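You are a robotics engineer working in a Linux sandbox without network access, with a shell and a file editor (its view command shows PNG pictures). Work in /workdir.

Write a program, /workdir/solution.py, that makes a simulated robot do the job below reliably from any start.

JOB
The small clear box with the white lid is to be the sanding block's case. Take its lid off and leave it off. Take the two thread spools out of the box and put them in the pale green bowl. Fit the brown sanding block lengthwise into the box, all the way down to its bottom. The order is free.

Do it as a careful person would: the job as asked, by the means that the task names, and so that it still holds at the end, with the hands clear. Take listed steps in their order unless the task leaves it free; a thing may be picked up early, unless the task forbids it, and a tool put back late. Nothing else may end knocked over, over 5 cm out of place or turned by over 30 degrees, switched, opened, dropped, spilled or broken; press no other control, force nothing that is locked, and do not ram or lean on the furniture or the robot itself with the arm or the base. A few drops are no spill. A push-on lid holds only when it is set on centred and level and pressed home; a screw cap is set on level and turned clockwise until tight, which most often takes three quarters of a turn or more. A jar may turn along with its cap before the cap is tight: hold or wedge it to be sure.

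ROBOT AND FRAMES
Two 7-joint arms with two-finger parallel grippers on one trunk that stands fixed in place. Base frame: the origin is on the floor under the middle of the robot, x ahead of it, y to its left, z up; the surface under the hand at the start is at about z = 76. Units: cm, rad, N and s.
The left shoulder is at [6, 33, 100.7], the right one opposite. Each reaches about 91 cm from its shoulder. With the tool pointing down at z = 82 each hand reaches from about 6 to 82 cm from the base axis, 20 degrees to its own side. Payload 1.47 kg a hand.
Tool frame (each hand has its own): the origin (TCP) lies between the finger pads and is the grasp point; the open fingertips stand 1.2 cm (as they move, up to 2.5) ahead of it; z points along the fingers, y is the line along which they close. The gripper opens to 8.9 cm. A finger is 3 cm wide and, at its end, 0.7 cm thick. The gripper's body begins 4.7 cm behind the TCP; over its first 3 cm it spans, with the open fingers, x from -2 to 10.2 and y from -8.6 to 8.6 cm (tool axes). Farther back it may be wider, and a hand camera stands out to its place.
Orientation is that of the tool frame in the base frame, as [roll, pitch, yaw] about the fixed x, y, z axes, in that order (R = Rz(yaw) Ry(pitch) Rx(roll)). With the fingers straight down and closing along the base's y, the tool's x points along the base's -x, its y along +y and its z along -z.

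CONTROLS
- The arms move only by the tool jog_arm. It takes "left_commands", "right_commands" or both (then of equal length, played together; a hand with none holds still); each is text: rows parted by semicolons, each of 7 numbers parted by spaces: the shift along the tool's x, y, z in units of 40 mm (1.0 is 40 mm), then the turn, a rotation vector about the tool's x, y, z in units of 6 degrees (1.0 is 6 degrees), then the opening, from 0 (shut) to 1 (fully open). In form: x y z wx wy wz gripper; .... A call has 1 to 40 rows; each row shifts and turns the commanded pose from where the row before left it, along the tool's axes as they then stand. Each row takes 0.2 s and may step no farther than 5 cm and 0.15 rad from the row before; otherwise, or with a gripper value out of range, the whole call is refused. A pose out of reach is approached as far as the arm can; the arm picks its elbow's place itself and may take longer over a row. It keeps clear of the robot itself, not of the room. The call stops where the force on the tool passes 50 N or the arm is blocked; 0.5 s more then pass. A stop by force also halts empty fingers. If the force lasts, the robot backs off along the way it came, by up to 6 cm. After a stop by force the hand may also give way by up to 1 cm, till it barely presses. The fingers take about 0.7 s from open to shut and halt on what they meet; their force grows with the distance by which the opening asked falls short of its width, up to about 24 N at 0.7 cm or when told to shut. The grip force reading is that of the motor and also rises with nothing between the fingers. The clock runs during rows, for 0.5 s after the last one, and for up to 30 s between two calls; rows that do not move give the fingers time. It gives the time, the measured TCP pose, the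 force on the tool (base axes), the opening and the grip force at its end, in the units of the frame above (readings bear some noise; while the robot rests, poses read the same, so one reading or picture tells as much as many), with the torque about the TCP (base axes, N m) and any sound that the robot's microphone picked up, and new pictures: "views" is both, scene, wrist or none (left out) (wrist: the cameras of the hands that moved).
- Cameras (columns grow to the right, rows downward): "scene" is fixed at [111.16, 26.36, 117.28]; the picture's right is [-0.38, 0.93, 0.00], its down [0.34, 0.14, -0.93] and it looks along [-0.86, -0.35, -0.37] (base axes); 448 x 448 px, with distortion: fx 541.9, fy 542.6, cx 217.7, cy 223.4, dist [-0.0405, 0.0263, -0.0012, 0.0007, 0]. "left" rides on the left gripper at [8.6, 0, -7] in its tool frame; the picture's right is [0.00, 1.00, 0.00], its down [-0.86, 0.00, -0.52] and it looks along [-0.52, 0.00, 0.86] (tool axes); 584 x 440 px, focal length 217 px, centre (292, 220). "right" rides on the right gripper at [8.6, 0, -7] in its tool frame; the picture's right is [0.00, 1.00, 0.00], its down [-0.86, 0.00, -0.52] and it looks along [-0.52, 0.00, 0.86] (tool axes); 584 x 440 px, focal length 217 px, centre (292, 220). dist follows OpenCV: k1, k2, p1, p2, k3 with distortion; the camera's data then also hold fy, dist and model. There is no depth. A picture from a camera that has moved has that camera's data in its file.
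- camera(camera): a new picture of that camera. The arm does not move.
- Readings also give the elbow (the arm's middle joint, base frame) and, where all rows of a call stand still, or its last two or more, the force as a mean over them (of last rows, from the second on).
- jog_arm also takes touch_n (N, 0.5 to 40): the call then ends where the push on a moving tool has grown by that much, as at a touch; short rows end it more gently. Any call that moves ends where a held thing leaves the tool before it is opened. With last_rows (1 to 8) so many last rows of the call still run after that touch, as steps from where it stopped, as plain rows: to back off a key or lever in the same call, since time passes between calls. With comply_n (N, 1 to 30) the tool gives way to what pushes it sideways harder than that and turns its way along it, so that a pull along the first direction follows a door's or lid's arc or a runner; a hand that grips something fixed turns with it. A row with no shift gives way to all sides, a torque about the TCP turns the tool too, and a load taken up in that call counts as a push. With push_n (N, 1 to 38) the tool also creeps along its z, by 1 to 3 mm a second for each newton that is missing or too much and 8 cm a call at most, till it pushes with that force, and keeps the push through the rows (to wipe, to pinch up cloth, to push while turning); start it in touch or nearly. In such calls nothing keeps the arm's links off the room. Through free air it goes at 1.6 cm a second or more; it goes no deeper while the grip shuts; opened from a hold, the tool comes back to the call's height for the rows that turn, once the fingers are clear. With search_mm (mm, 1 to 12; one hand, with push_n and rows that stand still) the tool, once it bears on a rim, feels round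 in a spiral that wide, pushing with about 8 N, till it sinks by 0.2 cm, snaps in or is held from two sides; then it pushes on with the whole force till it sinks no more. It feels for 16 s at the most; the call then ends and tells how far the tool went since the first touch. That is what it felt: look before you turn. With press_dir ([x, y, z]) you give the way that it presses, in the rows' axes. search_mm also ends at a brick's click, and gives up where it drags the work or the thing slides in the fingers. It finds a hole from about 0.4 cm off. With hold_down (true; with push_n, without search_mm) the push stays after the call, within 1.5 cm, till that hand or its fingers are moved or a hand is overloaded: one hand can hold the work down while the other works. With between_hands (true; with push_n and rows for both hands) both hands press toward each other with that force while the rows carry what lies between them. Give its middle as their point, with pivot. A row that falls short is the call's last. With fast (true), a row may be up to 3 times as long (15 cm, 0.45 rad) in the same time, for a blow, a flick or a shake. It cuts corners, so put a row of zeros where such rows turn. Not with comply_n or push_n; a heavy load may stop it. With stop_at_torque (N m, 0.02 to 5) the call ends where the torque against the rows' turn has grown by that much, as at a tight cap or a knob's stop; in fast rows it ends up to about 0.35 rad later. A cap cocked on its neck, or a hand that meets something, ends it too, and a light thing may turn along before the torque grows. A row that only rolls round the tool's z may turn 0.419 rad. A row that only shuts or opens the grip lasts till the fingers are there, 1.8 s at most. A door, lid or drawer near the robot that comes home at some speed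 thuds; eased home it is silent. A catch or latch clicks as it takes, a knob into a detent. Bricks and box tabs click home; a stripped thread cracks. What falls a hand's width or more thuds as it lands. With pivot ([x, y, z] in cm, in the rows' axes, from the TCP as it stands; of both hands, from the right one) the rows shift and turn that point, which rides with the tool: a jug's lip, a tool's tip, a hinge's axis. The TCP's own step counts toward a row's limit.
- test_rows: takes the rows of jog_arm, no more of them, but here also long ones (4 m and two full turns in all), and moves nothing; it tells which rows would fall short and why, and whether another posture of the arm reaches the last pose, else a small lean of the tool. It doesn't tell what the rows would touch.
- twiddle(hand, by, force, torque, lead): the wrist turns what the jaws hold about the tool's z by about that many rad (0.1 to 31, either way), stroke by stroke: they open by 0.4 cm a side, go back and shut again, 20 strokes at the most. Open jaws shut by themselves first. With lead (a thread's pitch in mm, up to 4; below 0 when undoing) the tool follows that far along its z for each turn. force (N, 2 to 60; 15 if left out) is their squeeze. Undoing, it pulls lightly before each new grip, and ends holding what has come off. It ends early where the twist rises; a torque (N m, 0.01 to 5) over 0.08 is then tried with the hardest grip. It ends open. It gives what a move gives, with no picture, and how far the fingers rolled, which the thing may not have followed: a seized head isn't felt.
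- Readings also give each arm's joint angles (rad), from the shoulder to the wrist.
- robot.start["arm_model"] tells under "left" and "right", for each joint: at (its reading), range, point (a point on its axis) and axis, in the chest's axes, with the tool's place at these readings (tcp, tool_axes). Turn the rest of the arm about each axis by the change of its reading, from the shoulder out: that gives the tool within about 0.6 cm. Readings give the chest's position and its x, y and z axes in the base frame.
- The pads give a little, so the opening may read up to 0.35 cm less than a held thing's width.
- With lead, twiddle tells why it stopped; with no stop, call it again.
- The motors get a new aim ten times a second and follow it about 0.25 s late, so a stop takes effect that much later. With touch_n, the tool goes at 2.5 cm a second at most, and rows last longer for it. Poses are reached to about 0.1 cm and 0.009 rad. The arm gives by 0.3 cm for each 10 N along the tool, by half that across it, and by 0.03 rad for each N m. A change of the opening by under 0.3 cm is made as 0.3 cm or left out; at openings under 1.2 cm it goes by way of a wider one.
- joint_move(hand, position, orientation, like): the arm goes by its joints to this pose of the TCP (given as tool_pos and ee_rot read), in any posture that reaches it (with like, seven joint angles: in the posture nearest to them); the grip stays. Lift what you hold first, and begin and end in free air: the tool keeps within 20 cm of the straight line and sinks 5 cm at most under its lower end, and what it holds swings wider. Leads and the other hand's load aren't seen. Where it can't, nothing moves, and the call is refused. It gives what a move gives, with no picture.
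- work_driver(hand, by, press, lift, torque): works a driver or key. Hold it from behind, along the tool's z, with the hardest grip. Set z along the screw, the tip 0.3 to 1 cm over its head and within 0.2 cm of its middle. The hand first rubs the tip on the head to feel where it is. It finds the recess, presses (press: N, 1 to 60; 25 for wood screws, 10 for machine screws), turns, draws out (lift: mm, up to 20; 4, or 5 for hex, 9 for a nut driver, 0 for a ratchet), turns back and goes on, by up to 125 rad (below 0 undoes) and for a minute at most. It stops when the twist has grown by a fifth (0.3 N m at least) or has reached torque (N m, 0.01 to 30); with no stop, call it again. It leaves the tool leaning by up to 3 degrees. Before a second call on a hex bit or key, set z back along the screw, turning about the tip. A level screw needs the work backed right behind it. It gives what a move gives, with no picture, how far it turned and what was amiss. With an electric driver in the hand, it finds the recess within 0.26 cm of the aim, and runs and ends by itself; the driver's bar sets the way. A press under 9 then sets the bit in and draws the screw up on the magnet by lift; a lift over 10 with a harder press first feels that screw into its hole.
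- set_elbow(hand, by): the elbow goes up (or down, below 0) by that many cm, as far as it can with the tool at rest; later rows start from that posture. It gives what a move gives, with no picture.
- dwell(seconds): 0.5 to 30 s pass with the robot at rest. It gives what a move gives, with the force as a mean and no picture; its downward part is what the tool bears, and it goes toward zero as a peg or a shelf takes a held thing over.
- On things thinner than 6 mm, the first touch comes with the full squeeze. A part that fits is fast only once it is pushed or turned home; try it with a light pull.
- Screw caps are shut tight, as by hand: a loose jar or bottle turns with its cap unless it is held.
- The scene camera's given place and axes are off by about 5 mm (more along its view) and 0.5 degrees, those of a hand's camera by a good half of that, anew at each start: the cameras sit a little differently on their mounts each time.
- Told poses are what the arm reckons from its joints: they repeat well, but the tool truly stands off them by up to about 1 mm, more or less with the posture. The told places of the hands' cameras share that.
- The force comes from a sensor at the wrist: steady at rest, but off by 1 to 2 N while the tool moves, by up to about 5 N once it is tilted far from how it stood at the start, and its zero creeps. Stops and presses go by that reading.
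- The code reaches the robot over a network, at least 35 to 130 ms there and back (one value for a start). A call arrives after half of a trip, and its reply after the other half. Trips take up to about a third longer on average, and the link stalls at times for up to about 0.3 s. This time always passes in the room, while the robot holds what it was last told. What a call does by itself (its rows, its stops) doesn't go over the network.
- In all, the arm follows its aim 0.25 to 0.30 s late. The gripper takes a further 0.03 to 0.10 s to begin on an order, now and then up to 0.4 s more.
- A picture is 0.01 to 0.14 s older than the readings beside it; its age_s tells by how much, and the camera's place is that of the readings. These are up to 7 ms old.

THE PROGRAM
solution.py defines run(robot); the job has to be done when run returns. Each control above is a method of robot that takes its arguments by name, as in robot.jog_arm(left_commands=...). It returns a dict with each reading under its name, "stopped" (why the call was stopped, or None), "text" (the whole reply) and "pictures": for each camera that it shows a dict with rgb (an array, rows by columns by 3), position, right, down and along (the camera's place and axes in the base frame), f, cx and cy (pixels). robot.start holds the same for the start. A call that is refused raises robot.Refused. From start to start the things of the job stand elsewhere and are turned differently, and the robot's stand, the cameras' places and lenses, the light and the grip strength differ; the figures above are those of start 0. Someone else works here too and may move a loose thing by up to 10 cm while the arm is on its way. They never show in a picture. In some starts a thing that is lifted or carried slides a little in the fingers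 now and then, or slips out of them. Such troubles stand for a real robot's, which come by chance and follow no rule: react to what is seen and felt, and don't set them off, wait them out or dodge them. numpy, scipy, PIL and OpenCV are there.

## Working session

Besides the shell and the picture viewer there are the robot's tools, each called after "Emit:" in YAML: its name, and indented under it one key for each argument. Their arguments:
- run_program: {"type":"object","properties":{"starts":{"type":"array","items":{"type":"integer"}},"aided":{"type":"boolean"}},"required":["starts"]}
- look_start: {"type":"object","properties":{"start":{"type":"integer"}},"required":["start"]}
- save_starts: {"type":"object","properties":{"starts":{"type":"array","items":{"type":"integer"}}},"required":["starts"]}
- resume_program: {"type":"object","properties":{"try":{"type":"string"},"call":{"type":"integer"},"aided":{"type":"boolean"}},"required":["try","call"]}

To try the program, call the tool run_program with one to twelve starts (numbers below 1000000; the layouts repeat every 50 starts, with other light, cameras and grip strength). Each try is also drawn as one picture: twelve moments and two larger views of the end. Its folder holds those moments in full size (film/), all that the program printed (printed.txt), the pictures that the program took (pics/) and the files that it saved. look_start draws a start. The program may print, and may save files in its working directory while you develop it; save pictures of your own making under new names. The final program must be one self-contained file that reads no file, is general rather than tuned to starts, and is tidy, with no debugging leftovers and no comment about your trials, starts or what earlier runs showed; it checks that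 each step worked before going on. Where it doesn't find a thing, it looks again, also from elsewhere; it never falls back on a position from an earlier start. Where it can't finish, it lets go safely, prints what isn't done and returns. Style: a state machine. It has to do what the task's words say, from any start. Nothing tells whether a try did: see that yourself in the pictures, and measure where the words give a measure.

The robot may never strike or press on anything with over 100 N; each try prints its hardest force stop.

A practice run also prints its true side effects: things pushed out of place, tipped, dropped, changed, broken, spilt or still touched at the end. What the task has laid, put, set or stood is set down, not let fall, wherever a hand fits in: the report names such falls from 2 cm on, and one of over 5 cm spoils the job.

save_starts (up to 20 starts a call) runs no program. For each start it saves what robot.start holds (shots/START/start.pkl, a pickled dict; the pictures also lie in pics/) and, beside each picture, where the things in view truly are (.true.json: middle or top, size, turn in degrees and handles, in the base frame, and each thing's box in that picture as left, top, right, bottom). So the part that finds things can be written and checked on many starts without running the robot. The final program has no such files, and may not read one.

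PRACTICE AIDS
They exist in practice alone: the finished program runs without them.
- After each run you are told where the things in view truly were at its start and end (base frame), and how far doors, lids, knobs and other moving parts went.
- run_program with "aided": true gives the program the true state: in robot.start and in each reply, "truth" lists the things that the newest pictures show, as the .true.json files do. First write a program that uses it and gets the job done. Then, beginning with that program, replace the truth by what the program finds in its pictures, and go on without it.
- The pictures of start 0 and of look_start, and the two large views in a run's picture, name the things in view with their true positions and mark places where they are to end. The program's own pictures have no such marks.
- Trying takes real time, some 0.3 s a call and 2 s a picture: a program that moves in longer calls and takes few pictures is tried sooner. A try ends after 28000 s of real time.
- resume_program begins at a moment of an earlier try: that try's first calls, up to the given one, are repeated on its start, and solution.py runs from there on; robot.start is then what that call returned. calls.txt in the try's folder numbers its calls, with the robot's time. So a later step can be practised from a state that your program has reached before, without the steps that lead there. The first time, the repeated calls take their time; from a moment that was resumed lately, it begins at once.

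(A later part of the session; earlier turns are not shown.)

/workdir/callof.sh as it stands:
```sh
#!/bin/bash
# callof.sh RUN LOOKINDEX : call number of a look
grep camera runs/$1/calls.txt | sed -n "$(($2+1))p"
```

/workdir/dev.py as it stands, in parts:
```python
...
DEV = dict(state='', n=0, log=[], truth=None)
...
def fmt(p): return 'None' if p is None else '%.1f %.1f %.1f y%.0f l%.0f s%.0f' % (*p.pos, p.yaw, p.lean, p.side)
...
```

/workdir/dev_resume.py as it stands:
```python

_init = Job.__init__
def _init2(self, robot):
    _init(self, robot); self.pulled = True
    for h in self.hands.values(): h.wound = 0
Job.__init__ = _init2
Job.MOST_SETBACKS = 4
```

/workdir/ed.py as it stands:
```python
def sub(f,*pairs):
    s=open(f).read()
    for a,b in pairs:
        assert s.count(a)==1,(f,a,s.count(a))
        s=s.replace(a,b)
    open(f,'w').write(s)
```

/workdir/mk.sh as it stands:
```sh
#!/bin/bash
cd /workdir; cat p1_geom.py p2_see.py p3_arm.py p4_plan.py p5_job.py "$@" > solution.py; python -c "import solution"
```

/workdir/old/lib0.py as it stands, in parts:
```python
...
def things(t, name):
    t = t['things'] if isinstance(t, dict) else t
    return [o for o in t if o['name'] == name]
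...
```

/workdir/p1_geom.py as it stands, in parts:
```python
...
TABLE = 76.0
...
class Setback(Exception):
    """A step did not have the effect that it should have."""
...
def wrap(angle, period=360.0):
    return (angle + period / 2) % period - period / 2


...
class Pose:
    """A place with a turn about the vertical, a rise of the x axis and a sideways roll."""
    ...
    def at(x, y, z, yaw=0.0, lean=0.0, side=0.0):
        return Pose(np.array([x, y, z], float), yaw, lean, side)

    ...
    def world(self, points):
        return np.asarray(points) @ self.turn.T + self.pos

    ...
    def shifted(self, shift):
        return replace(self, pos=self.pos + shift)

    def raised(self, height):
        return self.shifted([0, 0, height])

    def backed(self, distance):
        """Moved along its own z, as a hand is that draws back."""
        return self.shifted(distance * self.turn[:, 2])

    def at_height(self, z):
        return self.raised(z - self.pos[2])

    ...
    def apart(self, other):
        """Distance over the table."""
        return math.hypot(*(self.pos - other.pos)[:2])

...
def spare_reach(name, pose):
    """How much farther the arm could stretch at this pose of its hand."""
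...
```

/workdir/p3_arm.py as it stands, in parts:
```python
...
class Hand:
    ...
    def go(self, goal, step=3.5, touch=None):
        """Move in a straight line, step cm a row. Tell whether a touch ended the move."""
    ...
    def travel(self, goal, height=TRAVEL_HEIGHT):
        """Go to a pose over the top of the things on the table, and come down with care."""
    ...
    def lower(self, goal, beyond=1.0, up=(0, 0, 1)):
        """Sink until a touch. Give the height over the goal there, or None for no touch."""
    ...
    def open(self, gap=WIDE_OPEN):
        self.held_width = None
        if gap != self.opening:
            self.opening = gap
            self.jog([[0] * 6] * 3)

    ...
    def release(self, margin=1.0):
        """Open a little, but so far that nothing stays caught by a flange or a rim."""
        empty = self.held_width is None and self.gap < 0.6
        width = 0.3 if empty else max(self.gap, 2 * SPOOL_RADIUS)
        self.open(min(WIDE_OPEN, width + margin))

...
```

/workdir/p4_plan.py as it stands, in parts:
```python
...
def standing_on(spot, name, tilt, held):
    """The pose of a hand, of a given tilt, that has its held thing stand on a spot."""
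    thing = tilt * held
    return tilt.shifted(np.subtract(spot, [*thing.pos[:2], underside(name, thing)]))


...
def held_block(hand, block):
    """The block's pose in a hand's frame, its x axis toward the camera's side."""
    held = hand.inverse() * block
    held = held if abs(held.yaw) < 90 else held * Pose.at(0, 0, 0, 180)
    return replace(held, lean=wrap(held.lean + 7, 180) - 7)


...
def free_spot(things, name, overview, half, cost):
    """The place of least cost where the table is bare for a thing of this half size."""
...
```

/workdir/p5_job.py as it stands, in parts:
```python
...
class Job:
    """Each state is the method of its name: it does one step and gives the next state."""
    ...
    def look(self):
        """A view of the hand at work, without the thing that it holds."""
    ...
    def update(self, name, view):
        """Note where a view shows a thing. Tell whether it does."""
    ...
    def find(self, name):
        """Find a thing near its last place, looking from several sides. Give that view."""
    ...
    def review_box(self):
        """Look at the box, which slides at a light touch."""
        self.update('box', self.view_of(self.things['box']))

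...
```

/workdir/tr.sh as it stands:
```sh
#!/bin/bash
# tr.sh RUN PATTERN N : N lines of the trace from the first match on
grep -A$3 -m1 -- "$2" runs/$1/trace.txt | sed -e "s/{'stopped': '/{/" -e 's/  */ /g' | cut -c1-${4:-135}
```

```bash
cd /workdir && ./tr.sh 046_start119 'CHECK_BLOCK' 45 130
```

```text
CHECK_BLOCK 263s n6
 266.2 l [46.37 -2.6 95.92] 0 22 0 F [0.1, 0.1, -0.1] gap 8.88 
 see n6 CHECK_BLOCK block: 57.5 -2.7 79.1 y-16 l-0 s90 | ([57.5, -2.8, 79.1], 165.0, 90)
 see n6 CHECK_BLOCK box: 53.0 -9.5 76.0 y3 l-0 s0 | ([53.1, -9.7, 79.0], 3.0, 0)
PICK_BLOCK 266s n7
 268.6 l [48.21 -0.13 90.52] -15 45 0 F [0.6, 0.1, 0.0] gap 4.56 
 271.0 l [48.32 -0.11 86.53] -16 45 0 F [0.4, -0.1, 0.1] gap 4.56 6 
 see n7 PICK_BLOCK block: 57.5 -2.7 79.1 y-16 l0 s90 | ([57.5, -2.8, 79.1], 165.0, 90)
 272.1 l [48.32 -0.11 86.53] -16 45 0 F [0.4, 0.1, 0.0] gap 4.56 
 274.8 l [51.54 -0.98 83.25] -16 45 0 F [0.2, -0.1, 0.1] gap 4.56 4 
 277.0 l [52.3 -1.23 82.43] -16 45 0 F [0.2, 0.1, 0.0] gap 4.56 3 
 see n8 PICK_BLOCK block: 57.5 -2.7 79.1 y-14 l0 s90 | ([57.5, -2.8, 79.1], 165.0, 90)
 279.0 l [52.28 -1.24 82.44] -16 45 0 F [0.3, 0.2, 0.2] gap 3.0 
 280.2 l [52.28 -1.24 82.44] -16 45 0 F [0.3, 0.0, 0.2] gap 3.0 
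 282.1 l [52.26 -1.17 90. ] -16 45 0 F [0.3, -0.2, -0.5] gap 3.0 
SET_ASIDE 282s n9 left [52.2 -1.22 82.47] -16 45 0 4.6 17.3
 282.9 l [52.28 -1.17 90.99] -16 45 0 F [0.2, 0.1, -0.7] gap 3.0 
 286.7 l [46.5 8.09 89.78] 0 45 -40 F [0.1, -0.2, -0.6] gap 3.0 
 290.1 l [46.67 8.2 82.85] 0 45 -40 F [0.3, -0.1, -0.6] gap 3.0 4 
 292.3 l [46.69 8.05 82.21] -0 46 -40 F [0.4, -0.2, 0.6] gap 3.0 3 {stopped in row 8 (left hand): the force on the tool changed by
 293.7 l [46.67 8.08 82.18] -0 45 -40 F [0.1, -0.1, -0.2] gap 4.33 
 295.6 l [44.55 9.51 83.83] -0 45 -40 F [0.5, 0.0, -0.3] gap 4.33 
 297.0 l [44.52 9.52 89.02] -0 45 -40 F [0.3, -0.1, -0.1] gap 4.33 
 300.6 l [41.21 5.94 96. ] -0 22 -0 F [0.0, 0.0, -0.2] gap 4.33 
 see n9 SET_ASIDE block: 51.6 5.2 77.5 y6 l-0 s0 | ([51.7, 5.0, 77.5], -174.0, 0)
CHECK_BLOCK 301s n10
 301.8 l [40.6 5.17 96. ] -0 22 0 F [0.1, 0.4, 0.0] gap 4.33 
 see n10 CHECK_BLOCK block: 51.6 5.2 77.5 y6 l-0 s0 | ([51.7, 5.0, 77.5], -174.0, 0)
PICK_BLOCK 302s n11
 303.3 l [42.51 4.16 90.48] 6 30 0 F [0.1, 0.2, 0.0] gap 7.79 
 305.5 l [42.62 4.2 86.52] 6 30 -0 F [0.2, 0.1, 0.2] gap 7.79 6 
 see n11 PICK_BLOCK block: 51.5 5.1 77.5 y6 l-0 s0 | ([51.7, 5.0, 77.5], -174.0, 0)
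 306.6 l [42.58 4.08 86.53] 6 30 0 F [0.3, 0.2, 0.0] gap 7.79 
 310.3 l [46.14 4.44 79.91] 6 30 0 F [0.1, 0.0, -0.1] gap 7.79 4 
 312.5 l [46.86 4.58 79. ] 6 30 -0 F [0.1, 0.1, -0.1] gap 7.79 3 
 see n12 PICK_BLOCK block: 51.6 5.1 77.5 y6 l-0 s0 | ([51.7, 5.0, 77.5], -174.0, 0)
 314.2 l [46.86 4.59 79.03] 6 30 -0 F [0.1, -0.2, 0.5] gap 6.24 
 315.5 l [46.86 4.59 79.03] 6 30 -0 F [0.2, 0.0, 0.5] gap 6.24 
 317.3 l [46.75 4.62 86.61] 6 30 -0 F [0.0, -0.2, -0.7] gap 6.19 
FIT_BLOCK 317s n13 left [46.89 4.66 78.98] 6 30 0 7.800000000000001 -1.8
 held 3.3 -0.0 -3.7 y-0 l-30 s-0 -> 3.3 0.0 -4.0 y-1 l-32 s0
 319.2 l [48.84 -0.81 91.56] 4 1 -0 F [0.2, 0.1, -0.6] gap 6.19 
 held 3.3 0.0 -4.0 y-1 l-32 s0 -> 3.3 0.1 -4.1 y-0 l-31 s0
 see n14 FIT_BLOCK box: 53.0 -9.5 76.0 y3 l-0 s0 | ([53.1, -9.7, 79.0], 3.0, 0)
 320.8 l [49.47 -9.71 91.49] 4 1 0 F [0.0, 0.0, -0.4] gap 6.19 
 held 3.3 0.1 -4.1 y-0 l-31 s0 -> 3.2 0.0 -4.1 y-1 l-31 s0
```

```bash
cd /workdir && grep -m2 "block" runs/046_start119/trace.txt; cat > dev_stand.py <<'E'

# stands the block on its end, on the table or in the box, to practise the recovery
import random, zlib
_run3 = run
def run(robot):
    DEV['rng'] = random.Random(zlib.crc32(robot.start['pictures']['scene']['rgb'].tobytes()))
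    DEV['stands'] = ['table', 'box']
    _run3(robot)
_fit = Job.fit_block
def _standing(self):
    if not DEV['stands']: return _fit(self)
    where, rng, hand = DEV['stands'].pop(0), DEV['rng'], self.hand
    self.look()
    lean = wrap(90 - self.held.lean, 180)
    for _ in range(200):
        if where == 'table':
            spot = free_spot(self.things, 'block', self.overview, (5, 5), lambda s: s.apart(self.things['box']) + rng.uniform(0, 6))
            yaw = rng.uniform(-70, 70)
        else:
            spot = self.things['box'] * Pose.at(rng.uniform(-3, 3), 0, 0.4); yaw = self.things['box'].yaw
        pose = standing_on(spot.pos, 'block', Pose.at(0, 0, 0, yaw, lean), self.held)
        if spare_reach(hand.name, pose.raised(8)) > 0: break
    else:
        print('cannot stand it', where, round(lean)); return _standing(self)
    hand.go(hand.pose.at_height(pose.pos[2] + 8)); hand.go(pose.raised(8)); hand.lower(pose)
    hand.release(1.2); hand.go(hand.pose.backed(4), step=0.6); hand.open(0.0)
    raise Setback('stood in ' + where)
Job.fit_block = _standing
Job.MOST_SETBACKS = 9
E
./mk.sh dev.py dev_stand.py
```

```text
  see n0 SURVEY block: 57.3 -2.9 79.1 y-17 l0 s90 | ([57.5, -2.8, 79.1], 165.0, 90)
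  see n1 SURVEY block: 57.2 -2.6 79.1 y-16 l-0 s90 | ([57.5, -2.8, 79.1], 165.0, 90)
```

Emit:
run_program:
  starts: [120,121,122,123,124]
  aided: true

```text
start 120: the program ran to its end; ended at 367 s after 192 calls; force stops 0; side effects: none; picture: runs/047_start120/film.png
truly, at the start (base frame, cm): notions box middle [53.0, -15.0, 79.0], turned 0.0 degrees; thread spool middle [50.0, -15.0, 78.5], turned -90.0 degrees; bead bowl middle [43.6, 21.8, 78.6], turned 139.0 degrees; thread spool middle [56.0, -15.0, 78.5], turned -90.0 degrees; sanding block middle [67.8, -9.1, 77.5], turned -81.0 degrees; lid middle [53.0, -15.0, 81.9], turned 0.0 degrees; glue stick middle [72.3, -34.9, 77.4], slid to 0.0 (shut 0.0, open 6.0); spring clamp middle [64.3, 20.5, 76.5], turned -75.0 degrees; fifth clamp jaw middle [65.5, 21.2, 76.5], turned to -0.0 degrees (shut 0.0, open 34.0); glue gun middle [83.6, -38.2, 77.4], turned 6.0 degrees; glue gun trigger middle [81.6, -37.7, 77.4], turned to -0.0 degrees (shut 0.0, open 17.0)
truly, at the end (base frame, cm): notions box middle [53.9, -15.1, 79.0], turned -1.0 degrees; thread spool middle [42.2, 22.3, 78.5], turned -98.0 degrees; bead bowl middle [43.6, 21.8, 78.6], turned 139.0 degrees; thread spool middle [45.5, 21.8, 78.5], turned 176.0 degrees; sanding block middle [53.9, -15.1, 78.6], turned -1.0 degrees; lid middle [54.0, -33.9, 77.8], turned 0.0 degrees; third clamp jaw middle [64.8, 33.4, 76.5], turned to -0.0 degrees (shut 0.0, open 34.0); spring clamp middle [65.6, 32.3, 76.5], turned 22.0 degrees; sponge middle [66.0, -72.5, 77.6]; fourth clamp jaw middle [66.5, 28.3, 76.5], turned to -0.0 degrees (shut 0.0, open 34.0); spring clamp middle [66.3, 27.0, 76.5], turned -24.0 degrees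; glue stick middle [72.3, -34.9, 77.4], slid to 0.0 (shut 0.0, open 6.0)
truly, parts that move: glue stick slides from 0 (shut) to 60 (open) mm: 0 at the start, 0 to 0 on the way, 0 at the end; fifth clamp jaw turns from 0 (shut) to 34 (open) degrees: -0 at the start, -0 to -0 on the way, -0 at the end; glue gun trigger turns from 0 (shut) to 17 (open) degrees: -0 at the start, -0 to -0 on the way, -0 at the end; first clamp jaw turns from 0 (shut) to 34 (open) degrees: -0 at the start, -0 to -0 on the way, -0 at the end; second clamp jaw turns from 0 (shut) to 34 (open) degrees: -0 at the start, -0 to -0 on the way, -0 at the end; third clamp jaw turns from 0 (shut) to 34 (open) degrees: -0 at the start, -0 to -0 on the way, -0 at the end; fourth clamp jaw turns from 0 (shut) to 34 (open) degrees: -0 at the start, -0 to -0 on the way, -0 at the end; glue gun switch slides from 0 (shut) to 6 (open) mm: -0 at the start, -0 to -0 on the way, -0 at the end
n23 FIT_BLOCK: the left hand fell short of its goal
aside block direct
n27 PICK_BLOCK: the right hand lost what it held
cannot stand it box -75
! see n36 FIT_BLOCK box: None | ([53.0, -15.1, 79.0], 0.0, 0)
! see n39 FIT_BLOCK box: None | ([53.0, -15.1, 79.0], 0.0, 0)
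Done: the lid off the box; both spools in the bowl; the block down in the box
looks 44 cpu 16 press [0.48, 1.17, 0.44]

start 121: the program ran to its end; ended at 304 s after 171 calls; force stops 0; side effects: none; picture: runs/047_start121/film.png
truly, at the start (base frame, cm): notions box middle [58.0, -10.0, 79.0], turned 0.0 degrees; thread spool middle [55.0, -10.0, 78.5], turned -90.0 degrees; bead bowl middle [52.4, 23.1, 78.6], turned -57.0 degrees; thread spool middle [61.0, -10.0, 78.5], turned -90.0 degrees; sanding block middle [73.0, 6.5, 77.5], turned -93.0 degrees; lid middle [58.0, -10.0, 81.9], turned 0.0 degrees; spring clamp middle [69.3, 25.5, 76.5], turned -75.0 degrees; fifth clamp jaw middle [70.5, 26.1, 76.5], turned to -0.0 degrees (shut 0.0, open 34.0); spring clamp middle [71.3, 32.0, 76.5], turned -24.0 degrees; fourth clamp jaw middle [71.5, 33.3, 76.5], turned to -0.0 degrees (shut 0.0, open 34.0); spring clamp middle [70.6, 37.3, 76.5], turned 22.0 degrees; third clamp jaw middle [69.8, 38.4, 76.5], turned to -0.0 degrees (shut 0.0, open 34.0); glue stick middle [77.3, -29.9, 77.4], slid to 0.0 (shut 0.0, open 6.0)
truly, at the end (base frame, cm): notions box middle [58.3, -9.8, 79.0], turned 0.0 degrees; thread spool middle [51.0, 23.5, 78.5], turned -102.0 degrees; bead bowl middle [52.4, 23.1, 78.6], turned -57.0 degrees; thread spool middle [54.2, 22.4, 78.5], turned -100.0 degrees; sanding block middle [58.4, -9.8, 78.6], turned -180.0 degrees; lid middle [57.8, -29.9, 77.8], turned 0.0 degrees; sponge middle [71.0, -67.5, 77.6]
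truly, parts that move: fifth clamp jaw turns from 0 (shut) to 34 (open) degrees: -0 at the start, -0 to -0 on the way, -0 at the end; fourth clamp jaw turns from 0 (shut) to 34 (open) degrees: -0 at the start, -0 to -0 on the way, -0 at the end; third clamp jaw turns from 0 (shut) to 34 (open) degrees: -0 at the start, -0 to -0 on the way, -0 at the end; glue stick slides from 0 (shut) to 60 (open) mm: 0 at the start, 0 to 0 on the way, 0 at the end; first clamp jaw turns from 0 (shut) to 34 (open) degrees: -0 at the start, -0 to -0 on the way, -0 at the end; second clamp jaw turns from 0 (shut) to 34 (open) degrees: -0 at the start, -0 to -0 on the way, -0 at the end
moved 4.9 see n21 PICK_BLOCK block: 69.1 9.9 77.5 y87 l-0 s0 | ([69.1, 9.6, 77.5], -93.0, 0)
n25 FIT_BLOCK: the right hand fell short of its goal
aside block direct
cannot stand it box -59
Done: the lid off the box; both spools in the bowl; the block down in the box
looks 37 cpu 14 press [0.51, 1.25, 0.5]

start 122: the program ran to its end; ended at 272 s after 141 calls; force stops 0; side effects: none; picture: runs/047_start122/film.png
truly, at the start (base frame, cm): notions box middle [58.0, -15.0, 79.0], turned 0.0 degrees; thread spool middle [55.0, -15.0, 78.5], turned -90.0 degrees; bead bowl middle [54.1, -1.2, 78.6], turned 177.0 degrees; thread spool middle [61.0, -15.0, 78.5], turned -90.0 degrees; sanding block middle [66.1, 11.8, 77.5], turned -168.0 degrees; lid middle [58.0, -15.0, 81.9], turned 0.0 degrees; spring clamp middle [69.3, 20.5, 76.5], turned -75.0 degrees; fifth clamp jaw middle [70.5, 21.1, 76.5], turned to -0.0 degrees (shut 0.0, open 34.0); spring clamp middle [71.3, 27.0, 76.5], turned -24.0 degrees; fourth clamp jaw middle [71.5, 28.3, 76.5], turned to -0.0 degrees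 (shut 0.0, open 34.0); spring clamp middle [70.6, 32.3, 76.5], turned 22.0 degrees; third clamp jaw middle [69.8, 33.4, 76.5], turned to -0.0 degrees (shut 0.0, open 34.0)
truly, at the end (base frame, cm): notions box middle [58.8, -14.9, 79.0], turned 1.0 degrees; thread spool middle [53.0, -2.0, 78.5], turned 27.0 degrees; bead bowl middle [54.1, -1.2, 78.6], turned 177.0 degrees; thread spool middle [55.8, -0.1, 78.5], turned -57.0 degrees; sanding block middle [58.8, -14.9, 78.6], turned -179.0 degrees; lid middle [57.9, -33.7, 77.8], turned 0.0 degrees; first clamp jaw middle [70.4, 44.1, 76.5], turned to -0.0 degrees (shut 0.0, open 34.0); spring clamp middle [71.0, 42.8, 76.5], turned 10.0 degrees; second clamp jaw middle [71.2, 39.3, 76.5], turned to -0.0 degrees (shut 0.0, open 34.0); spring clamp middle [71.2, 37.9, 76.5], turned -12.0 degrees; third clamp jaw middle [69.8, 33.4, 76.5], turned to -0.0 degrees (shut 0.0, open 34.0); spring clamp middle [70.6, 32.3, 76.5], turned 22.0 degrees
truly, parts that move: fifth clamp jaw turns from 0 (shut) to 34 (open) degrees: -0 at the start, -0 to -0 on the way, -0 at the end; fourth clamp jaw turns from 0 (shut) to 34 (open) degrees: -0 at the start, -0 to -0 on the way, -0 at the end; third clamp jaw turns from 0 (shut) to 34 (open) degrees: -0 at the start, -0 to -0 on the way, -0 at the end; first clamp jaw turns from 0 (shut) to 34 (open) degrees: -0 at the start, -0 to -0 on the way, -0 at the end; second clamp jaw turns from 0 (shut) to 34 (open) degrees: -0 at the start, -0 to -0 on the way, -0 at the end; glue stick slides from 0 (shut) to 60 (open) mm: 0 at the start, 0 to 0 on the way, 0 at the end
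cannot stand it table -72
cannot stand it box -72
! see n26 FIT_BLOCK box: None | ([58.2, -15.1, 79.0], 0.0, 0)
! see n29 FIT_BLOCK box: None | ([58.2, -15.1, 79.0], 0.0, 0)
Done: the lid off the box; both spools in the bowl; the block down in the box
looks 34 cpu 22 press [0.51, 1.2, 0.52]

start 123: the program ran to its end; ended at 355 s after 187 calls; force stops 0; side effects: none; picture: runs/047_start123/film.png
truly, at the start (base frame, cm): notions box middle [63.0, -10.0, 79.0], turned 0.0 degrees; thread spool middle [60.0, -10.0, 78.5], turned -90.0 degrees; bead bowl middle [52.2, 5.1, 78.6], turned -157.0 degrees; thread spool middle [66.0, -10.0, 78.5], turned -90.0 degrees; sanding block middle [76.8, 2.0, 77.5], turned -95.0 degrees; lid middle [63.0, -10.0, 81.9], turned 0.0 degrees
truly, at the end (base frame, cm): notions box middle [63.3, -9.8, 79.0], turned 0.0 degrees; thread spool middle [51.1, 4.3, 78.5], turned -51.0 degrees; bead bowl middle [52.3, 5.2, 78.6], turned -157.0 degrees; thread spool middle [53.7, 6.4, 78.5], turned -51.0 degrees; sanding block middle [63.3, -9.8, 78.6], turned -180.0 degrees; lid middle [64.0, -29.8, 77.8], turned 0.0 degrees
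truly, parts that move: first clamp jaw turns from 0 (shut) to 34 (open) degrees: -0 at the start, -0 to -0 on the way, -0 at the end; third clamp jaw turns from 0 (shut) to 34 (open) degrees: -0 at the start, -0 to -0 on the way, -0 at the end; fourth clamp jaw turns from 0 (shut) to 34 (open) degrees: -0 at the start, -0 to -0 on the way, -0 at the end; second clamp jaw turns from 0 (shut) to 34 (open) degrees: -0 at the start, -0 to -0 on the way, -0 at the end; fifth clamp jaw turns from 0 (shut) to 34 (open) degrees: -0 at the start, -0 to -0 on the way, -0 at the end; glue stick slides from 0 (shut) to 60 (open) mm: 0 at the start, 0 to 0 on the way, 0 at the end; glue gun trigger turns from 0 (shut) to 17 (open) degrees: -0 at the start, -0 to -0 on the way, -0 at the end
aside block planned
n27 FIT_BLOCK: stood in table
cannot stand it box -31
Done: the lid off the box; both spools in the bowl; the block down in the box
looks 41 cpu 16 press [0.44, 1.18, 0.42]

start 124: the program ran to its end; ended at 297 s after 162 calls; force stops 0; side effects: none; picture: runs/047_start124/film.png
truly, at the start (base frame, cm): notions box middle [58.0, -10.0, 79.0], turned 0.0 degrees; thread spool middle [55.0, -10.0, 78.5], turned -90.0 degrees; bead bowl middle [59.5, 26.0, 78.6], turned 84.0 degrees; thread spool middle [61.0, -10.0, 78.5], turned -90.0 degrees; sanding block middle [58.0, 0.4, 77.5], turned 172.0 degrees; lid middle [58.0, -10.0, 81.9], turned 0.0 degrees; glue stick middle [77.3, -29.9, 77.4], slid to 0.0 (shut 0.0, open 6.0)
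truly, at the end (base frame, cm): notions box middle [58.3, -10.3, 79.0], turned 0.0 degrees; thread spool middle [58.2, 26.1, 78.5], turned -96.0 degrees; bead bowl middle [59.6, 26.1, 78.6], turned 85.0 degrees; thread spool middle [61.5, 26.1, 78.5], turned -96.0 degrees; sanding block middle [58.4, -10.3, 78.6], turned 180.0 degrees; lid middle [58.0, -29.9, 77.8], turned 0.0 degrees; sponge middle [71.0, -67.5, 77.6]
truly, parts that move: glue stick slides from 0 (shut) to 60 (open) mm: 0 at the start, 0 to 0 on the way, 0 at the end; first clamp jaw turns from 0 (shut) to 34 (open) degrees: -0 at the start, -0 to -0 on the way, -0 at the end; second clamp jaw turns from 0 (shut) to 34 (open) degrees: -0 at the start, -0 to -0 on the way, -0 at the end; third clamp jaw turns from 0 (shut) to 34 (open) degrees: -0 at the start, -0 to -0 on the way, -0 at the end; fourth clamp jaw turns from 0 (shut) to 34 (open) degrees: -0 at the start, -0 to -0 on the way, -0 at the end; fifth clamp jaw turns from 0 (shut) to 34 (open) degrees: -0 at the start, -0 to -0 on the way, -0 at the end
n23 FIT_BLOCK: stood in table
cannot stand it box -31
Done: the lid off the box; both spools in the bowl; the block down in the box
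looks 37 cpu 16 press [0.53, 1.27, 0.5]
```

```bash
cd /workdir && for r in 123 124; do grep -A60 -m1 RECOVER runs/047_start$r/trace.txt | grep -E "block:|held|^[A-Z]|box:" | sed -e 's/  */ /g' | cut -c1-130 | tail -17; done; ./tr.sh 047_start120 'SET_ASIDE' 28 130
```

```text
CHECK_SPOOLS 256s n29
CHECK_BLOCK 259s n30
 see n30 CHECK_BLOCK block: 66.0 3.8 81.5 y-72 l-90 s0 | ([66.1, 3.7, 81.5], -69.0, 90)
PICK_BLOCK 262s n31
 see n31 PICK_BLOCK block: 66.1 3.9 81.5 y-68 l-90 s0 | ([66.1, 3.7, 81.5], -69.0, 90)
 see n32 PICK_BLOCK block: 66.1 3.9 81.5 y-70 l-90 s0 | ([66.1, 3.7, 81.5], -69.0, 90)
FIT_BLOCK 284s n33 right [66.39 2.61 86.98] -72 -30 0 7.800000000000001 -0.1
 held 1.7 0.0 -5.4 y0 l-60 s-0 -> 1.7 0.1 -5.5 y-1 l-59 s0
 held 1.7 0.1 -5.5 y-1 l-59 s0 -> 1.7 0.1 -5.5 y-1 l-59 s0
 held 1.7 0.1 -5.5 y-1 l-59 s0 -> 1.7 0.0 -5.5 y-0 l-60 s0
 see n35 FIT_BLOCK box: 62.7 -9.8 76.0 y0 l-0 s0 | ([63.0, -10.0, 79.0], 0.0, 0)
 held 1.7 0.0 -5.5 y-0 l-60 s0 -> 1.7 0.0 -5.5 y-0 l-60 s0
 see n36 FIT_BLOCK box: 62.8 -10.1 76.0 y1 l-0 s0 | ([63.0, -10.0, 79.0], 0.0, 0)
CHECK_BLOCK 300s n37
 see n37 CHECK_BLOCK block: 63.1 -9.9 77.5 y-1 l-0 s0 | ([63.1, -10.0, 78.7], -180.0, 8)
 see n37 CHECK_BLOCK box: 62.9 -10.0 76.0 y1 l-0 s0 | ([63.0, -10.0, 79.0], 0.0, 0)
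SEAT_BLOCK 302s n38
CHECK_SPOOLS 207s n25
CHECK_BLOCK 210s n26
 see n26 CHECK_BLOCK block: 54.2 10.1 81.5 y70 l90 s0 | ([54.0, 10.1, 81.5], 68.0, 90)
PICK_BLOCK 212s n27
 see n27 PICK_BLOCK block: 54.0 10.0 81.5 y70 l90 s0 | ([54.0, 10.1, 81.5], 68.0, 90)
 see n28 PICK_BLOCK block: 53.9 9.9 81.5 y70 l90 s0 | ([54.0, 10.1, 81.5], 68.0, 90)
FIT_BLOCK 229s n29 left [54.63 11.25 86.98] 70 -30 0 7.800000000000001 -0.5
 held 1.6 -0.0 -5.3 y0 l-60 s-0 -> 1.7 0.0 -5.7 y-0 l-59 s0
 held 1.7 0.0 -5.7 y-0 l-59 s0 -> 1.7 0.0 -5.7 y-0 l-59 s0
 held 1.7 0.0 -5.7 y-0 l-59 s0 -> 1.8 0.0 -5.6 y-0 l-59 s0
 see n31 FIT_BLOCK box: 58.2 -10.1 76.0 y0 l-0 s0 | ([58.0, -10.0, 79.0], 0.0, 0)
 held 1.8 0.0 -5.6 y-0 l-59 s0 -> 1.7 0.0 -5.7 y-0 l-61 s0
 see n32 FIT_BLOCK box: 58.2 -10.1 76.0 y1 l-0 s0 | ([58.0, -10.0, 79.0], 0.0, 0)
CHECK_BLOCK 244s n33
 see n33 CHECK_BLOCK block: 58.6 -10.0 77.5 y-1 l-0 s0 | ([58.1, -10.1, 78.7], 180.0, 8)
 see n33 CHECK_BLOCK box: 58.1 -10.1 76.0 y-1 l-0 s0 | ([58.1, -10.1, 79.0], 0.0, 0)
SEAT_BLOCK 246s n34
SET_ASIDE 212s n23 left [66.93 -4.49 78.98] -81 30 0 7.800000000000001 -0.9
 213.1 l [60.4 -3.04 95.4 ] -22 -9 -1 F [-0.2, 0.0, -0.5] gap 6.21 
 215.6 l [51.03 -2.24 87.3 ] -0 30 1 F [-0.6, -0.2, -0.2] gap 6.21 
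 219.1 l [51.11 -2.04 80.36] 0 30 -0 F [-0.3, 0.1, -0.1] gap 6.21 4 
 220.7 l [51.13 -2.04 80.12] 0 31 0 F [-0.4, 0.0, -0.4] gap 6.21 3 {stopped in row 5 (left hand): the force on the tool changed by
 222.2 l [51.13 -2.07 80.14] 0 30 -0 F [-0.4, 0.1, 0.1] gap 7.53 
 224.1 l [49.64 -2.03 82.72] 0 30 -0 F [-0.3, 0.2, 0.1] gap 7.53 
 225.9 l [49.65 -2.06 89.09] 0 30 -0 F [-0.1, -0.1, 0.1] gap 7.53 
 227.2 l [45.07 -1.92 95.93] -0 22 -0 F [-0.2, -0.1, 0.4] gap 7.53 
 see n23 SET_ASIDE block: 55.8 -2.1 77.5 y1 l-0 s0 | ([55.9, -2.1, 77.5], 1.0, 0)
CHECK_BLOCK 227s n24
 228.5 l [44.82 -2.06 96.07] 0 22 0 F [-0.3, 0.0, -0.1] gap 7.53 
 see n24 CHECK_BLOCK block: 55.8 -2.1 77.5 y0 l-0 s0 | ([55.9, -2.1, 77.5], 1.0, 0)
PICK_BLOCK 228s n25
 232.9 l [ 40. 49.97 103.85] -0 0 -0 F [0.3, -0.2, 0.2] gap 7.53 
 236.7 r [49.58 -2.11 90.5 ] 0 15 -0 F [0.0, -0.1, 0.0] gap 7.83 
 239.2 r [49.59 -2.22 86.44] 0 15 0 F [0.2, -0.3, 0.1] gap 7.83 6 
 see n25 PICK_BLOCK block: 55.7 -2.2 77.5 y1 l-0 s0 | ([55.9, -2.1, 77.5], 1.0, 0)
 240.5 r [49.54 -2.3 86.61] 1 15 -0 F [0.4, -0.1, 0.1] gap 7.83 
 243.9 r [51.2 -2.31 80.18] 1 15 0 F [0.1, 0.5, 0.0] gap 7.83 4 
 246.2 r [51.52 -2.28 79.12] 1 15 0 F [0.3, 0.3, 0.4] gap 7.83 3 
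 see n26 PICK_BLOCK block: 55.7 -2.2 77.5 y0 l-0 s0 | ([55.9, -2.1, 77.5], 1.0, 0)
 248.5 r [51.52 -2.29 79.13] 1 15 -0 F [0.4, 0.1, 0.5] gap 6.21 
 249.8 r [51.52 -2.29 79.13] 1 15 -0 F [0.4, 0.1, 0.3] gap 6.21 
 251.7 r [51.38 -2.34 86.45] 1 15 0 F [0.1, -0.2, 0.0] gap 0.0 {stopped in row 6 (right hand): the held thing left the tool; the c
RECOVER 252s n27
 253.2 r [51.39 -2.32 86.48] 1 15 -0 F [0.2, -0.2, 0.1] gap 1.29 
 254.2 r [51.4 -2.3 88.98] 1 15 0 F [0.3, 0.1, -0.1] gap 1.29 
SURVEY 254s n27
```

```bash
cd /workdir && python - <<'E'
from ed import sub
sub('dev_stand.py',("DEV['stands'] = ['table', 'box']","DEV['stands'] = ['box']"),
("Job.MOST_SETBACKS = 9","""Job.MOST_SETBACKS = 9
_grasps = block_grasps
def block_grasps(things, name):
    G = _grasps(things, name)
    if not DEV['stands']: return G
    return [g for g in G if g.direct and held_block(g.pose, things[name]).lean > 25] or G"""))
E
./mk.sh dev.py dev_stand.py
```

```text
(no output)
```

Emit:
run_program:
  starts: [125,126,127,128]
  aided: true

```text
start 125: the program ran to its end; ended at 255 s after 135 calls; force stops 0; side effects: none; picture: runs/048_start125/film.png
truly, at the start (base frame, cm): notions box middle [58.0, -15.0, 79.0], turned 0.0 degrees; thread spool middle [55.0, -15.0, 78.5], turned -90.0 degrees; bead bowl middle [47.3, 26.4, 78.6], turned -10.0 degrees; thread spool middle [61.0, -15.0, 78.5], turned -90.0 degrees; sanding block middle [65.9, 11.2, 77.5], turned 12.0 degrees; lid middle [58.0, -15.0, 81.9], turned 0.0 degrees
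truly, at the end (base frame, cm): notions box middle [58.5, -14.9, 79.0], turned 0.0 degrees; thread spool middle [45.7, 26.7, 78.5], turned -105.0 degrees; bead bowl middle [47.3, 26.4, 78.6], turned -10.0 degrees; thread spool middle [49.2, 26.1, 78.5], turned -95.0 degrees; sanding block middle [58.6, -14.9, 78.6], turned 0.0 degrees; lid middle [58.0, -33.9, 77.8], turned 0.0 degrees; third clamp jaw middle [69.8, 33.4, 76.5], turned to -0.0 degrees (shut 0.0, open 34.0); spring clamp middle [70.6, 32.3, 76.5], turned 22.0 degrees
truly, parts that move: first clamp jaw turns from 0 (shut) to 34 (open) degrees: -0 at the start, -0 to -0 on the way, -0 at the end; second clamp jaw turns from 0 (shut) to 34 (open) degrees: -0 at the start, -0 to -0 on the way, -0 at the end; third clamp jaw turns from 0 (shut) to 34 (open) degrees: -0 at the start, -0 to -0 on the way, -0 at the end; fourth clamp jaw turns from 0 (shut) to 34 (open) degrees: -0 at the start, -0 to -0 on the way, -0 at the end; fifth clamp jaw turns from 0 (shut) to 34 (open) degrees: -0 at the start, -0 to -0 on the way, -0 at the end; glue stick slides from 0 (shut) to 60 (open) mm: 0 at the start, 0 to 0 on the way, 0 at the end
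cannot stand it box -60
Done: the lid off the box; both spools in the bowl; the block down in the box
looks 30 cpu 11 press [0.52, 1.22, 0.49]

start 126: the program ran to its end; ended at 296 s after 155 calls; force stops 0; side effects: none; picture: runs/048_start126/film.png
truly, at the start (base frame, cm): notions box middle [53.0, -10.0, 79.0], turned 0.0 degrees; thread spool middle [50.0, -10.0, 78.5], turned -90.0 degrees; bead bowl middle [51.2, 29.4, 78.6], turned -23.0 degrees; thread spool middle [56.0, -10.0, 78.5], turned -90.0 degrees; sanding block middle [61.9, 12.4, 77.5], turned 134.0 degrees; lid middle [53.0, -10.0, 81.9], turned 0.0 degrees; spring clamp middle [64.3, 25.5, 76.5], turned -75.0 degrees; fifth clamp jaw middle [65.5, 26.2, 76.5], turned to -0.0 degrees (shut 0.0, open 34.0); spring clamp middle [66.3, 32.0, 76.5], turned -24.0 degrees; fourth clamp jaw middle [66.5, 33.3, 76.5], turned to -0.0 degrees (shut 0.0, open 34.0); spring clamp middle [65.6, 37.3, 76.5], turned 22.0 degrees; third clamp jaw middle [64.8, 38.4, 76.5], turned to -0.0 degrees (shut 0.0, open 34.0)
truly, at the end (base frame, cm): notions box middle [53.5, -10.2, 79.0], turned 1.0 degrees; thread spool middle [49.8, 29.6, 78.5], turned -5.0 degrees; bead bowl middle [51.2, 29.4, 78.6], turned -23.0 degrees; thread spool middle [53.2, 29.3, 78.5], turned -95.0 degrees; sanding block middle [53.5, -10.2, 78.6], turned -179.0 degrees; lid middle [54.1, -29.8, 77.8], turned 0.0 degrees; first clamp jaw middle [65.4, 49.1, 76.5], turned to -0.0 degrees (shut 0.0, open 34.0); spring clamp middle [66.0, 47.8, 76.5], turned 10.0 degrees; second clamp jaw middle [66.2, 44.3, 76.5], turned to -0.0 degrees (shut 0.0, open 34.0); spring clamp middle [66.2, 42.9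, 76.5], turned -12.0 degrees; third clamp jaw middle [64.8, 38.4, 76.5], turned to -0.0 degrees (shut 0.0, open 34.0); spring clamp middle [65.6, 37.3, 76.5], turned 22.0 degrees; fourth clamp jaw middle [66.5, 33.3, 76.5], turned to -0.0 degrees (shut 0.0, open 34.0); spring clamp middle [66.3, 32.0, 76.5], turned -24.0 degrees; spring clamp middle [64.3, 25.5, 76.5], turned -75.0 degrees; fifth clamp jaw middle [65.5, 26.2, 76.5], turned to -0.0 degrees (shut 0.0, open 34.0)
truly, parts that move: fifth clamp jaw turns from 0 (shut) to 34 (open) degrees: -0 at the start, -0 to -0 on the way, -0 at the end; fourth clamp jaw turns from 0 (shut) to 34 (open) degrees: -0 at the start, -0 to -0 on the way, -0 at the end; third clamp jaw turns from 0 (shut) to 34 (open) degrees: -0 at the start, -0 to -0 on the way, -0 at the end; first clamp jaw turns from 0 (shut) to 34 (open) degrees: -0 at the start, -0 to -0 on the way, -0 at the end; second clamp jaw turns from 0 (shut) to 34 (open) degrees: -0 at the start, -0 to -0 on the way, -0 at the end; glue stick slides from 0 (shut) to 60 (open) mm: 0 at the start, 0 to 0 on the way, 0 at the end
cannot stand it box -60
n24 FIT_BLOCK: the left hand lost what it held
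Done: the lid off the box; both spools in the bowl; the block down in the box
looks 37 cpu 14 press [0.62, 1.31, 0.58]

start 127: the program ran to its end; ended at 307 s after 165 calls; force stops 0; side effects: none; picture: runs/048_start127/film.png
truly, at the start (base frame, cm): notions box middle [58.0, -10.0, 79.0], turned 0.0 degrees; thread spool middle [55.0, -10.0, 78.5], turned -90.0 degrees; bead bowl middle [53.3, 19.0, 78.6], turned -145.0 degrees; thread spool middle [61.0, -10.0, 78.5], turned -90.0 degrees; sanding block middle [65.6, 2.8, 77.5], turned 72.0 degrees; lid middle [58.0, -10.0, 81.9], turned 0.0 degrees
truly, at the end (base frame, cm): notions box middle [58.4, -9.9, 79.0], turned 0.0 degrees; thread spool middle [51.9, 19.1, 78.5], turned -102.0 degrees; bead bowl middle [53.3, 18.9, 78.6], turned -146.0 degrees; thread spool middle [55.1, 18.2, 78.5], turned -107.0 degrees; sanding block middle [58.3, -9.9, 78.6], turned 0.0 degrees; lid middle [58.0, -29.6, 77.8], turned 0.0 degrees; third clamp jaw middle [69.8, 38.4, 76.5], turned to -0.0 degrees (shut 0.0, open 34.0); spring clamp middle [70.6, 37.3, 76.5], turned 22.0 degrees; sponge middle [71.0, -67.5, 77.6]; fourth clamp jaw middle [71.5, 33.3, 76.5], turned to -0.0 degrees (shut 0.0, open 34.0)
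truly, parts that move: first clamp jaw turns from 0 (shut) to 34 (open) degrees: -0 at the start, -0 to -0 on the way, -0 at the end; second clamp jaw turns from 0 (shut) to 34 (open) degrees: -0 at the start, -0 to -0 on the way, -0 at the end; third clamp jaw turns from 0 (shut) to 34 (open) degrees: -0 at the start, -0 to -0 on the way, -0 at the end; fourth clamp jaw turns from 0 (shut) to 34 (open) degrees: -0 at the start, -0 to -0 on the way, -0 at the end; fifth clamp jaw turns from 0 (shut) to 34 (open) degrees: -0 at the start, -0 to -0 on the way, -0 at the end; glue stick slides from 0 (shut) to 60 (open) mm: 0 at the start, 0 to 0 on the way, 0 at the end; glue gun switch slides from 0 (shut) to 6 (open) mm: -0 at the start, -0 to -0 on the way, -0 at the end; glue gun trigger turns from 0 (shut) to 17 (open) degrees: -0 at the start, -0 to -0 on the way, -0 at the end
held n22 -3.4 -0.0 -3.5 y-0 l30 s-0 -> -3.6 0.0 -4.3 y-0 l34 s0
n23 FIT_BLOCK: stood in box
! see n30 FIT_BLOCK box: None | ([58.1, -10.3, 79.0], 0.0, 0)
Done: the lid off the box; both spools in the bowl; the block down in the box
looks 37 cpu 14 press [0.47, 1.17, 0.36]

start 128: the program ran to its end; ended at 254 s after 134 calls; force stops 0; side effects: none; picture: runs/048_start128/film.png
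truly, at the start (base frame, cm): notions box middle [68.0, -20.0, 79.0], turned 0.0 degrees; thread spool middle [65.0, -20.0, 78.5], turned -90.0 degrees; bead bowl middle [67.8, 15.3, 78.6], turned 23.0 degrees; thread spool middle [71.0, -20.0, 78.5], turned -90.0 degrees; sanding block middle [79.0, -4.4, 77.5], turned 25.0 degrees; lid middle [68.0, -20.0, 81.9], turned 0.0 degrees; glue stick middle [87.3, -39.9, 77.4], slid to 0.0 (shut 0.0, open 6.0)
truly, at the end (base frame, cm): notions box middle [68.5, -20.1, 79.0], turned 0.0 degrees; thread spool middle [66.7, 14.3, 78.5], turned -54.0 degrees; bead bowl middle [67.8, 15.3, 78.6], turned 23.0 degrees; thread spool middle [69.3, 16.5, 78.5], turned -53.0 degrees; sanding block middle [68.6, -20.1, 78.6], turned 0.0 degrees; lid middle [67.8, -39.8, 77.8], turned 0.0 degrees
truly, parts that move: glue stick slides from 0 (shut) to 60 (open) mm: 0 at the start, 0 to 0 on the way, 0 at the end; first clamp jaw turns from 0 (shut) to 34 (open) degrees: -0 at the start, -0 to -0 on the way, -0 at the end; second clamp jaw turns from 0 (shut) to 34 (open) degrees: -0 at the start, -0 to -0 on the way, -0 at the end; third clamp jaw turns from 0 (shut) to 34 (open) degrees: -0 at the start, -0 to -0 on the way, -0 at the end; fourth clamp jaw turns from 0 (shut) to 34 (open) degrees: -0 at the start, -0 to -0 on the way, -0 at the end; fifth clamp jaw turns from 0 (shut) to 34 (open) degrees: -0 at the start, -0 to -0 on the way, -0 at the end
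cannot stand it box -60
Done: the lid off the box; both spools in the bowl; the block down in the box
looks 30 cpu 11 press [0.58, 1.32, 0.57]
```

```bash
cd /workdir && grep -A70 -m1 RECOVER runs/048_start127/trace.txt | grep -E "block:|held|^[A-Z]" | sed -e 's/  */ /g' | cut -c1-130; ./callof.sh 048_start127 23; cat > dev_x.py <<'E'

_check = Job.check_block
def _toppling(self):
    if not DEV.get('toppled'):
        DEV['toppled'] = True
        self.find('block'); hand = self.hand; b = self.things['block']
        way = Pose.at(0, 0, 0, WAY).world([1, 0, 0])
        start = Pose(b.pos - 5.2 * way).at_height(TABLE + 12.6)
        hand.open(0.0); hand.travel(start, height=TABLE + 18); hand.go(start.shifted(FAR * way), step=0.6); hand.go(hand.pose.raised(6))
        self.review_box(); self.update('block', self.look()); print([(o['centre'], o['yaw'], o['tilt']) for o in self.look().truth if o['name'] in ('sanding block', 'notions box')], fmt(self.things['block']))
    return _check(self)
Job.check_block = _toppling
WAY, FAR = 0, 5
E
./mk.sh dev.py dev_resume.py dev_x.py
```

```text
RECOVER 201s n23
SURVEY 202s n23
 see n23 SURVEY block: 61.2 -11.0 81.5 y2 l90 s0 | ([60.8, -10.4, 81.9], -9.0, 90)
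CHECK_LID 205s n24
CHECK_SPOOLS 207s n25
CHECK_BLOCK 210s n26
 see n26 CHECK_BLOCK block: 61.1 -10.6 81.5 y0 l90 s0 | ([60.8, -10.4, 81.9], -9.0, 90)
PICK_BLOCK 213s n27
 see n27 PICK_BLOCK block: 60.7 -10.5 81.5 y0 l90 s0 | ([60.8, -10.4, 81.9], -9.0, 90)
 see n28 PICK_BLOCK block: 60.7 -10.6 81.5 y1 l90 s0 | ([60.8, -10.4, 81.9], -9.0, 90)
FIT_BLOCK 236s n29 right [ 59.62 -10.62 86.66] 0 45 0 7.800000000000001 -1.1
 held -2.7 0.0 -4.7 y0 l45 s-0 -> -2.8 -0.1 -5.1 y0 l47 s0
 held -2.8 -0.1 -5.1 y0 l47 s0 -> -2.4 -0.1 -4.7 y-0 l47 s0
 held -2.4 -0.1 -4.7 y-0 l47 s0 -> -2.7 0.0 -5.0 y-0 l47 s0
 held -2.7 0.0 -5.0 y-0 l47 s0 -> -2.4 0.0 -4.7 y-0 l47 s0
CHECK_BLOCK 256s n33
 see n33 CHECK_BLOCK block: 57.8 -10.3 78.3 y0 l9 s0 | ([57.9, -10.2, 78.7], 0.0, 8)
SEAT_BLOCK 258s n34
CHECK_LID 294s n34
109 204.8 s camera
```

Emit:
resume_program:
  try: "048_start127"
  call: 109
  aided: true

```text
start 127: the program ran to its end; ended at 348 s after 88 calls; force stops 0; side effects: none; picture: runs/049_start127/film.png
truly, at the start (base frame, cm): notions box middle [58.0, -10.0, 79.0], turned 0.0 degrees; thread spool middle [55.0, -10.0, 78.5], turned -90.0 degrees; bead bowl middle [53.3, 19.0, 78.6], turned -145.0 degrees; thread spool middle [61.0, -10.0, 78.5], turned -90.0 degrees; sanding block middle [65.6, 2.8, 77.5], turned 72.0 degrees; lid middle [58.0, -10.0, 81.9], turned 0.0 degrees
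truly, at the end (base frame, cm): notions box middle [58.5, -10.1, 79.0], turned 0.0 degrees; thread spool middle [51.9, 19.1, 78.5], turned -102.0 degrees; bead bowl middle [53.3, 18.9, 78.6], turned -146.0 degrees; thread spool middle [55.1, 18.2, 78.5], turned -107.0 degrees; sanding block middle [58.4, -10.1, 78.6], turned 0.0 degrees; lid middle [58.0, -29.6, 77.8], turned 0.0 degrees; first clamp jaw middle [70.4, 49.1, 76.5], turned to -0.0 degrees (shut 0.0, open 34.0); spring clamp middle [71.0, 47.8, 76.5], turned 10.0 degrees; spring clamp middle [71.2, 42.9, 76.5], turned -12.0 degrees; second clamp jaw middle [71.2, 44.3, 76.5], turned to -0.0 degrees (shut 0.0, open 34.0); third clamp jaw middle [69.8, 38.4, 76.5], turned to -0.0 degrees (shut 0.0, open 34.0); spring clamp middle [70.6, 37.3, 76.5], turned 22.0 degrees; sponge middle [71.0, -67.5, 77.6]; fourth clamp jaw middle [71.5, 33.3, 76.5], turned to -0.0 degrees (shut 0.0, open 34.0)
truly, parts that move: first clamp jaw turns from 0 (shut) to 34 (open) degrees: -0 at the start, -0 to -0 on the way, -0 at the end; second clamp jaw turns from 0 (shut) to 34 (open) degrees: -0 at the start, -0 to -0 on the way, -0 at the end; third clamp jaw turns from 0 (shut) to 34 (open) degrees: -0 at the start, -0 to -0 on the way, -0 at the end; fourth clamp jaw turns from 0 (shut) to 34 (open) degrees: -0 at the start, -0 to -0 on the way, -0 at the end; fifth clamp jaw turns from 0 (shut) to 34 (open) degrees: -0 at the start, -0 to -0 on the way, -0 at the end; glue stick slides from 0 (shut) to 60 (open) mm: 0 at the start, 0 to 0 on the way, 0 at the end; glue gun switch slides from 0 (shut) to 6 (open) mm: -0 at the start, -0 to -0 on the way, -0 at the end; glue gun trigger turns from 0 (shut) to 17 (open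) degrees: -0 at the start, -0 to -0 on the way, -0 at the end
! see n1 SURVEY block: 60.9 -12.8 82.4 y7 l88 s-62 | ([60.8, -10.4, 81.9], -9.0, 90)
[([58.1, -10.2, 79.0], 1.0, 0), ([62.6, -10.4, 82.1], 0.0, 71)] 62.7 -10.4 81.5 y-0 l71 s-0
! see n13 PICK_BLOCK block: 63.2 -9.2 81.7 y-7 l78 s20 | ([62.6, -10.4, 82.1], 0.0, 71)
held n14 -2.6 -0.0 -4.6 y0 l45 s-0 -> -3.2 0.0 -5.3 y-0 l44 s0
held n15 -3.2 0.0 -5.3 y-0 l44 s0 -> -2.7 0.0 -4.7 y-0 l44 s0
! see n15 FIT_BLOCK box: None | ([58.1, -10.2, 79.0], 0.0, 0)
! see n17 FIT_BLOCK box: None | ([58.1, -10.2, 79.0], 0.0, 0)
! see n19 FIT_BLOCK box: None | ([58.1, -10.2, 79.0], 0.0, 0)
! see n21 FIT_BLOCK box: None | ([58.1, -10.2, 79.0], 0.0, 0)
Done: the lid off the box; both spools in the bowl; the block down in the box
looks 26 cpu 9 press [0.44, 1.12, 0.36]
```

```bash
cd /workdir && sed -i 's/^WAY, FAR = .*/WAY, FAR = 90, 5/' dev_x.py && ./mk.sh dev.py dev_resume.py dev_x.py
```

```text
(no output)
```

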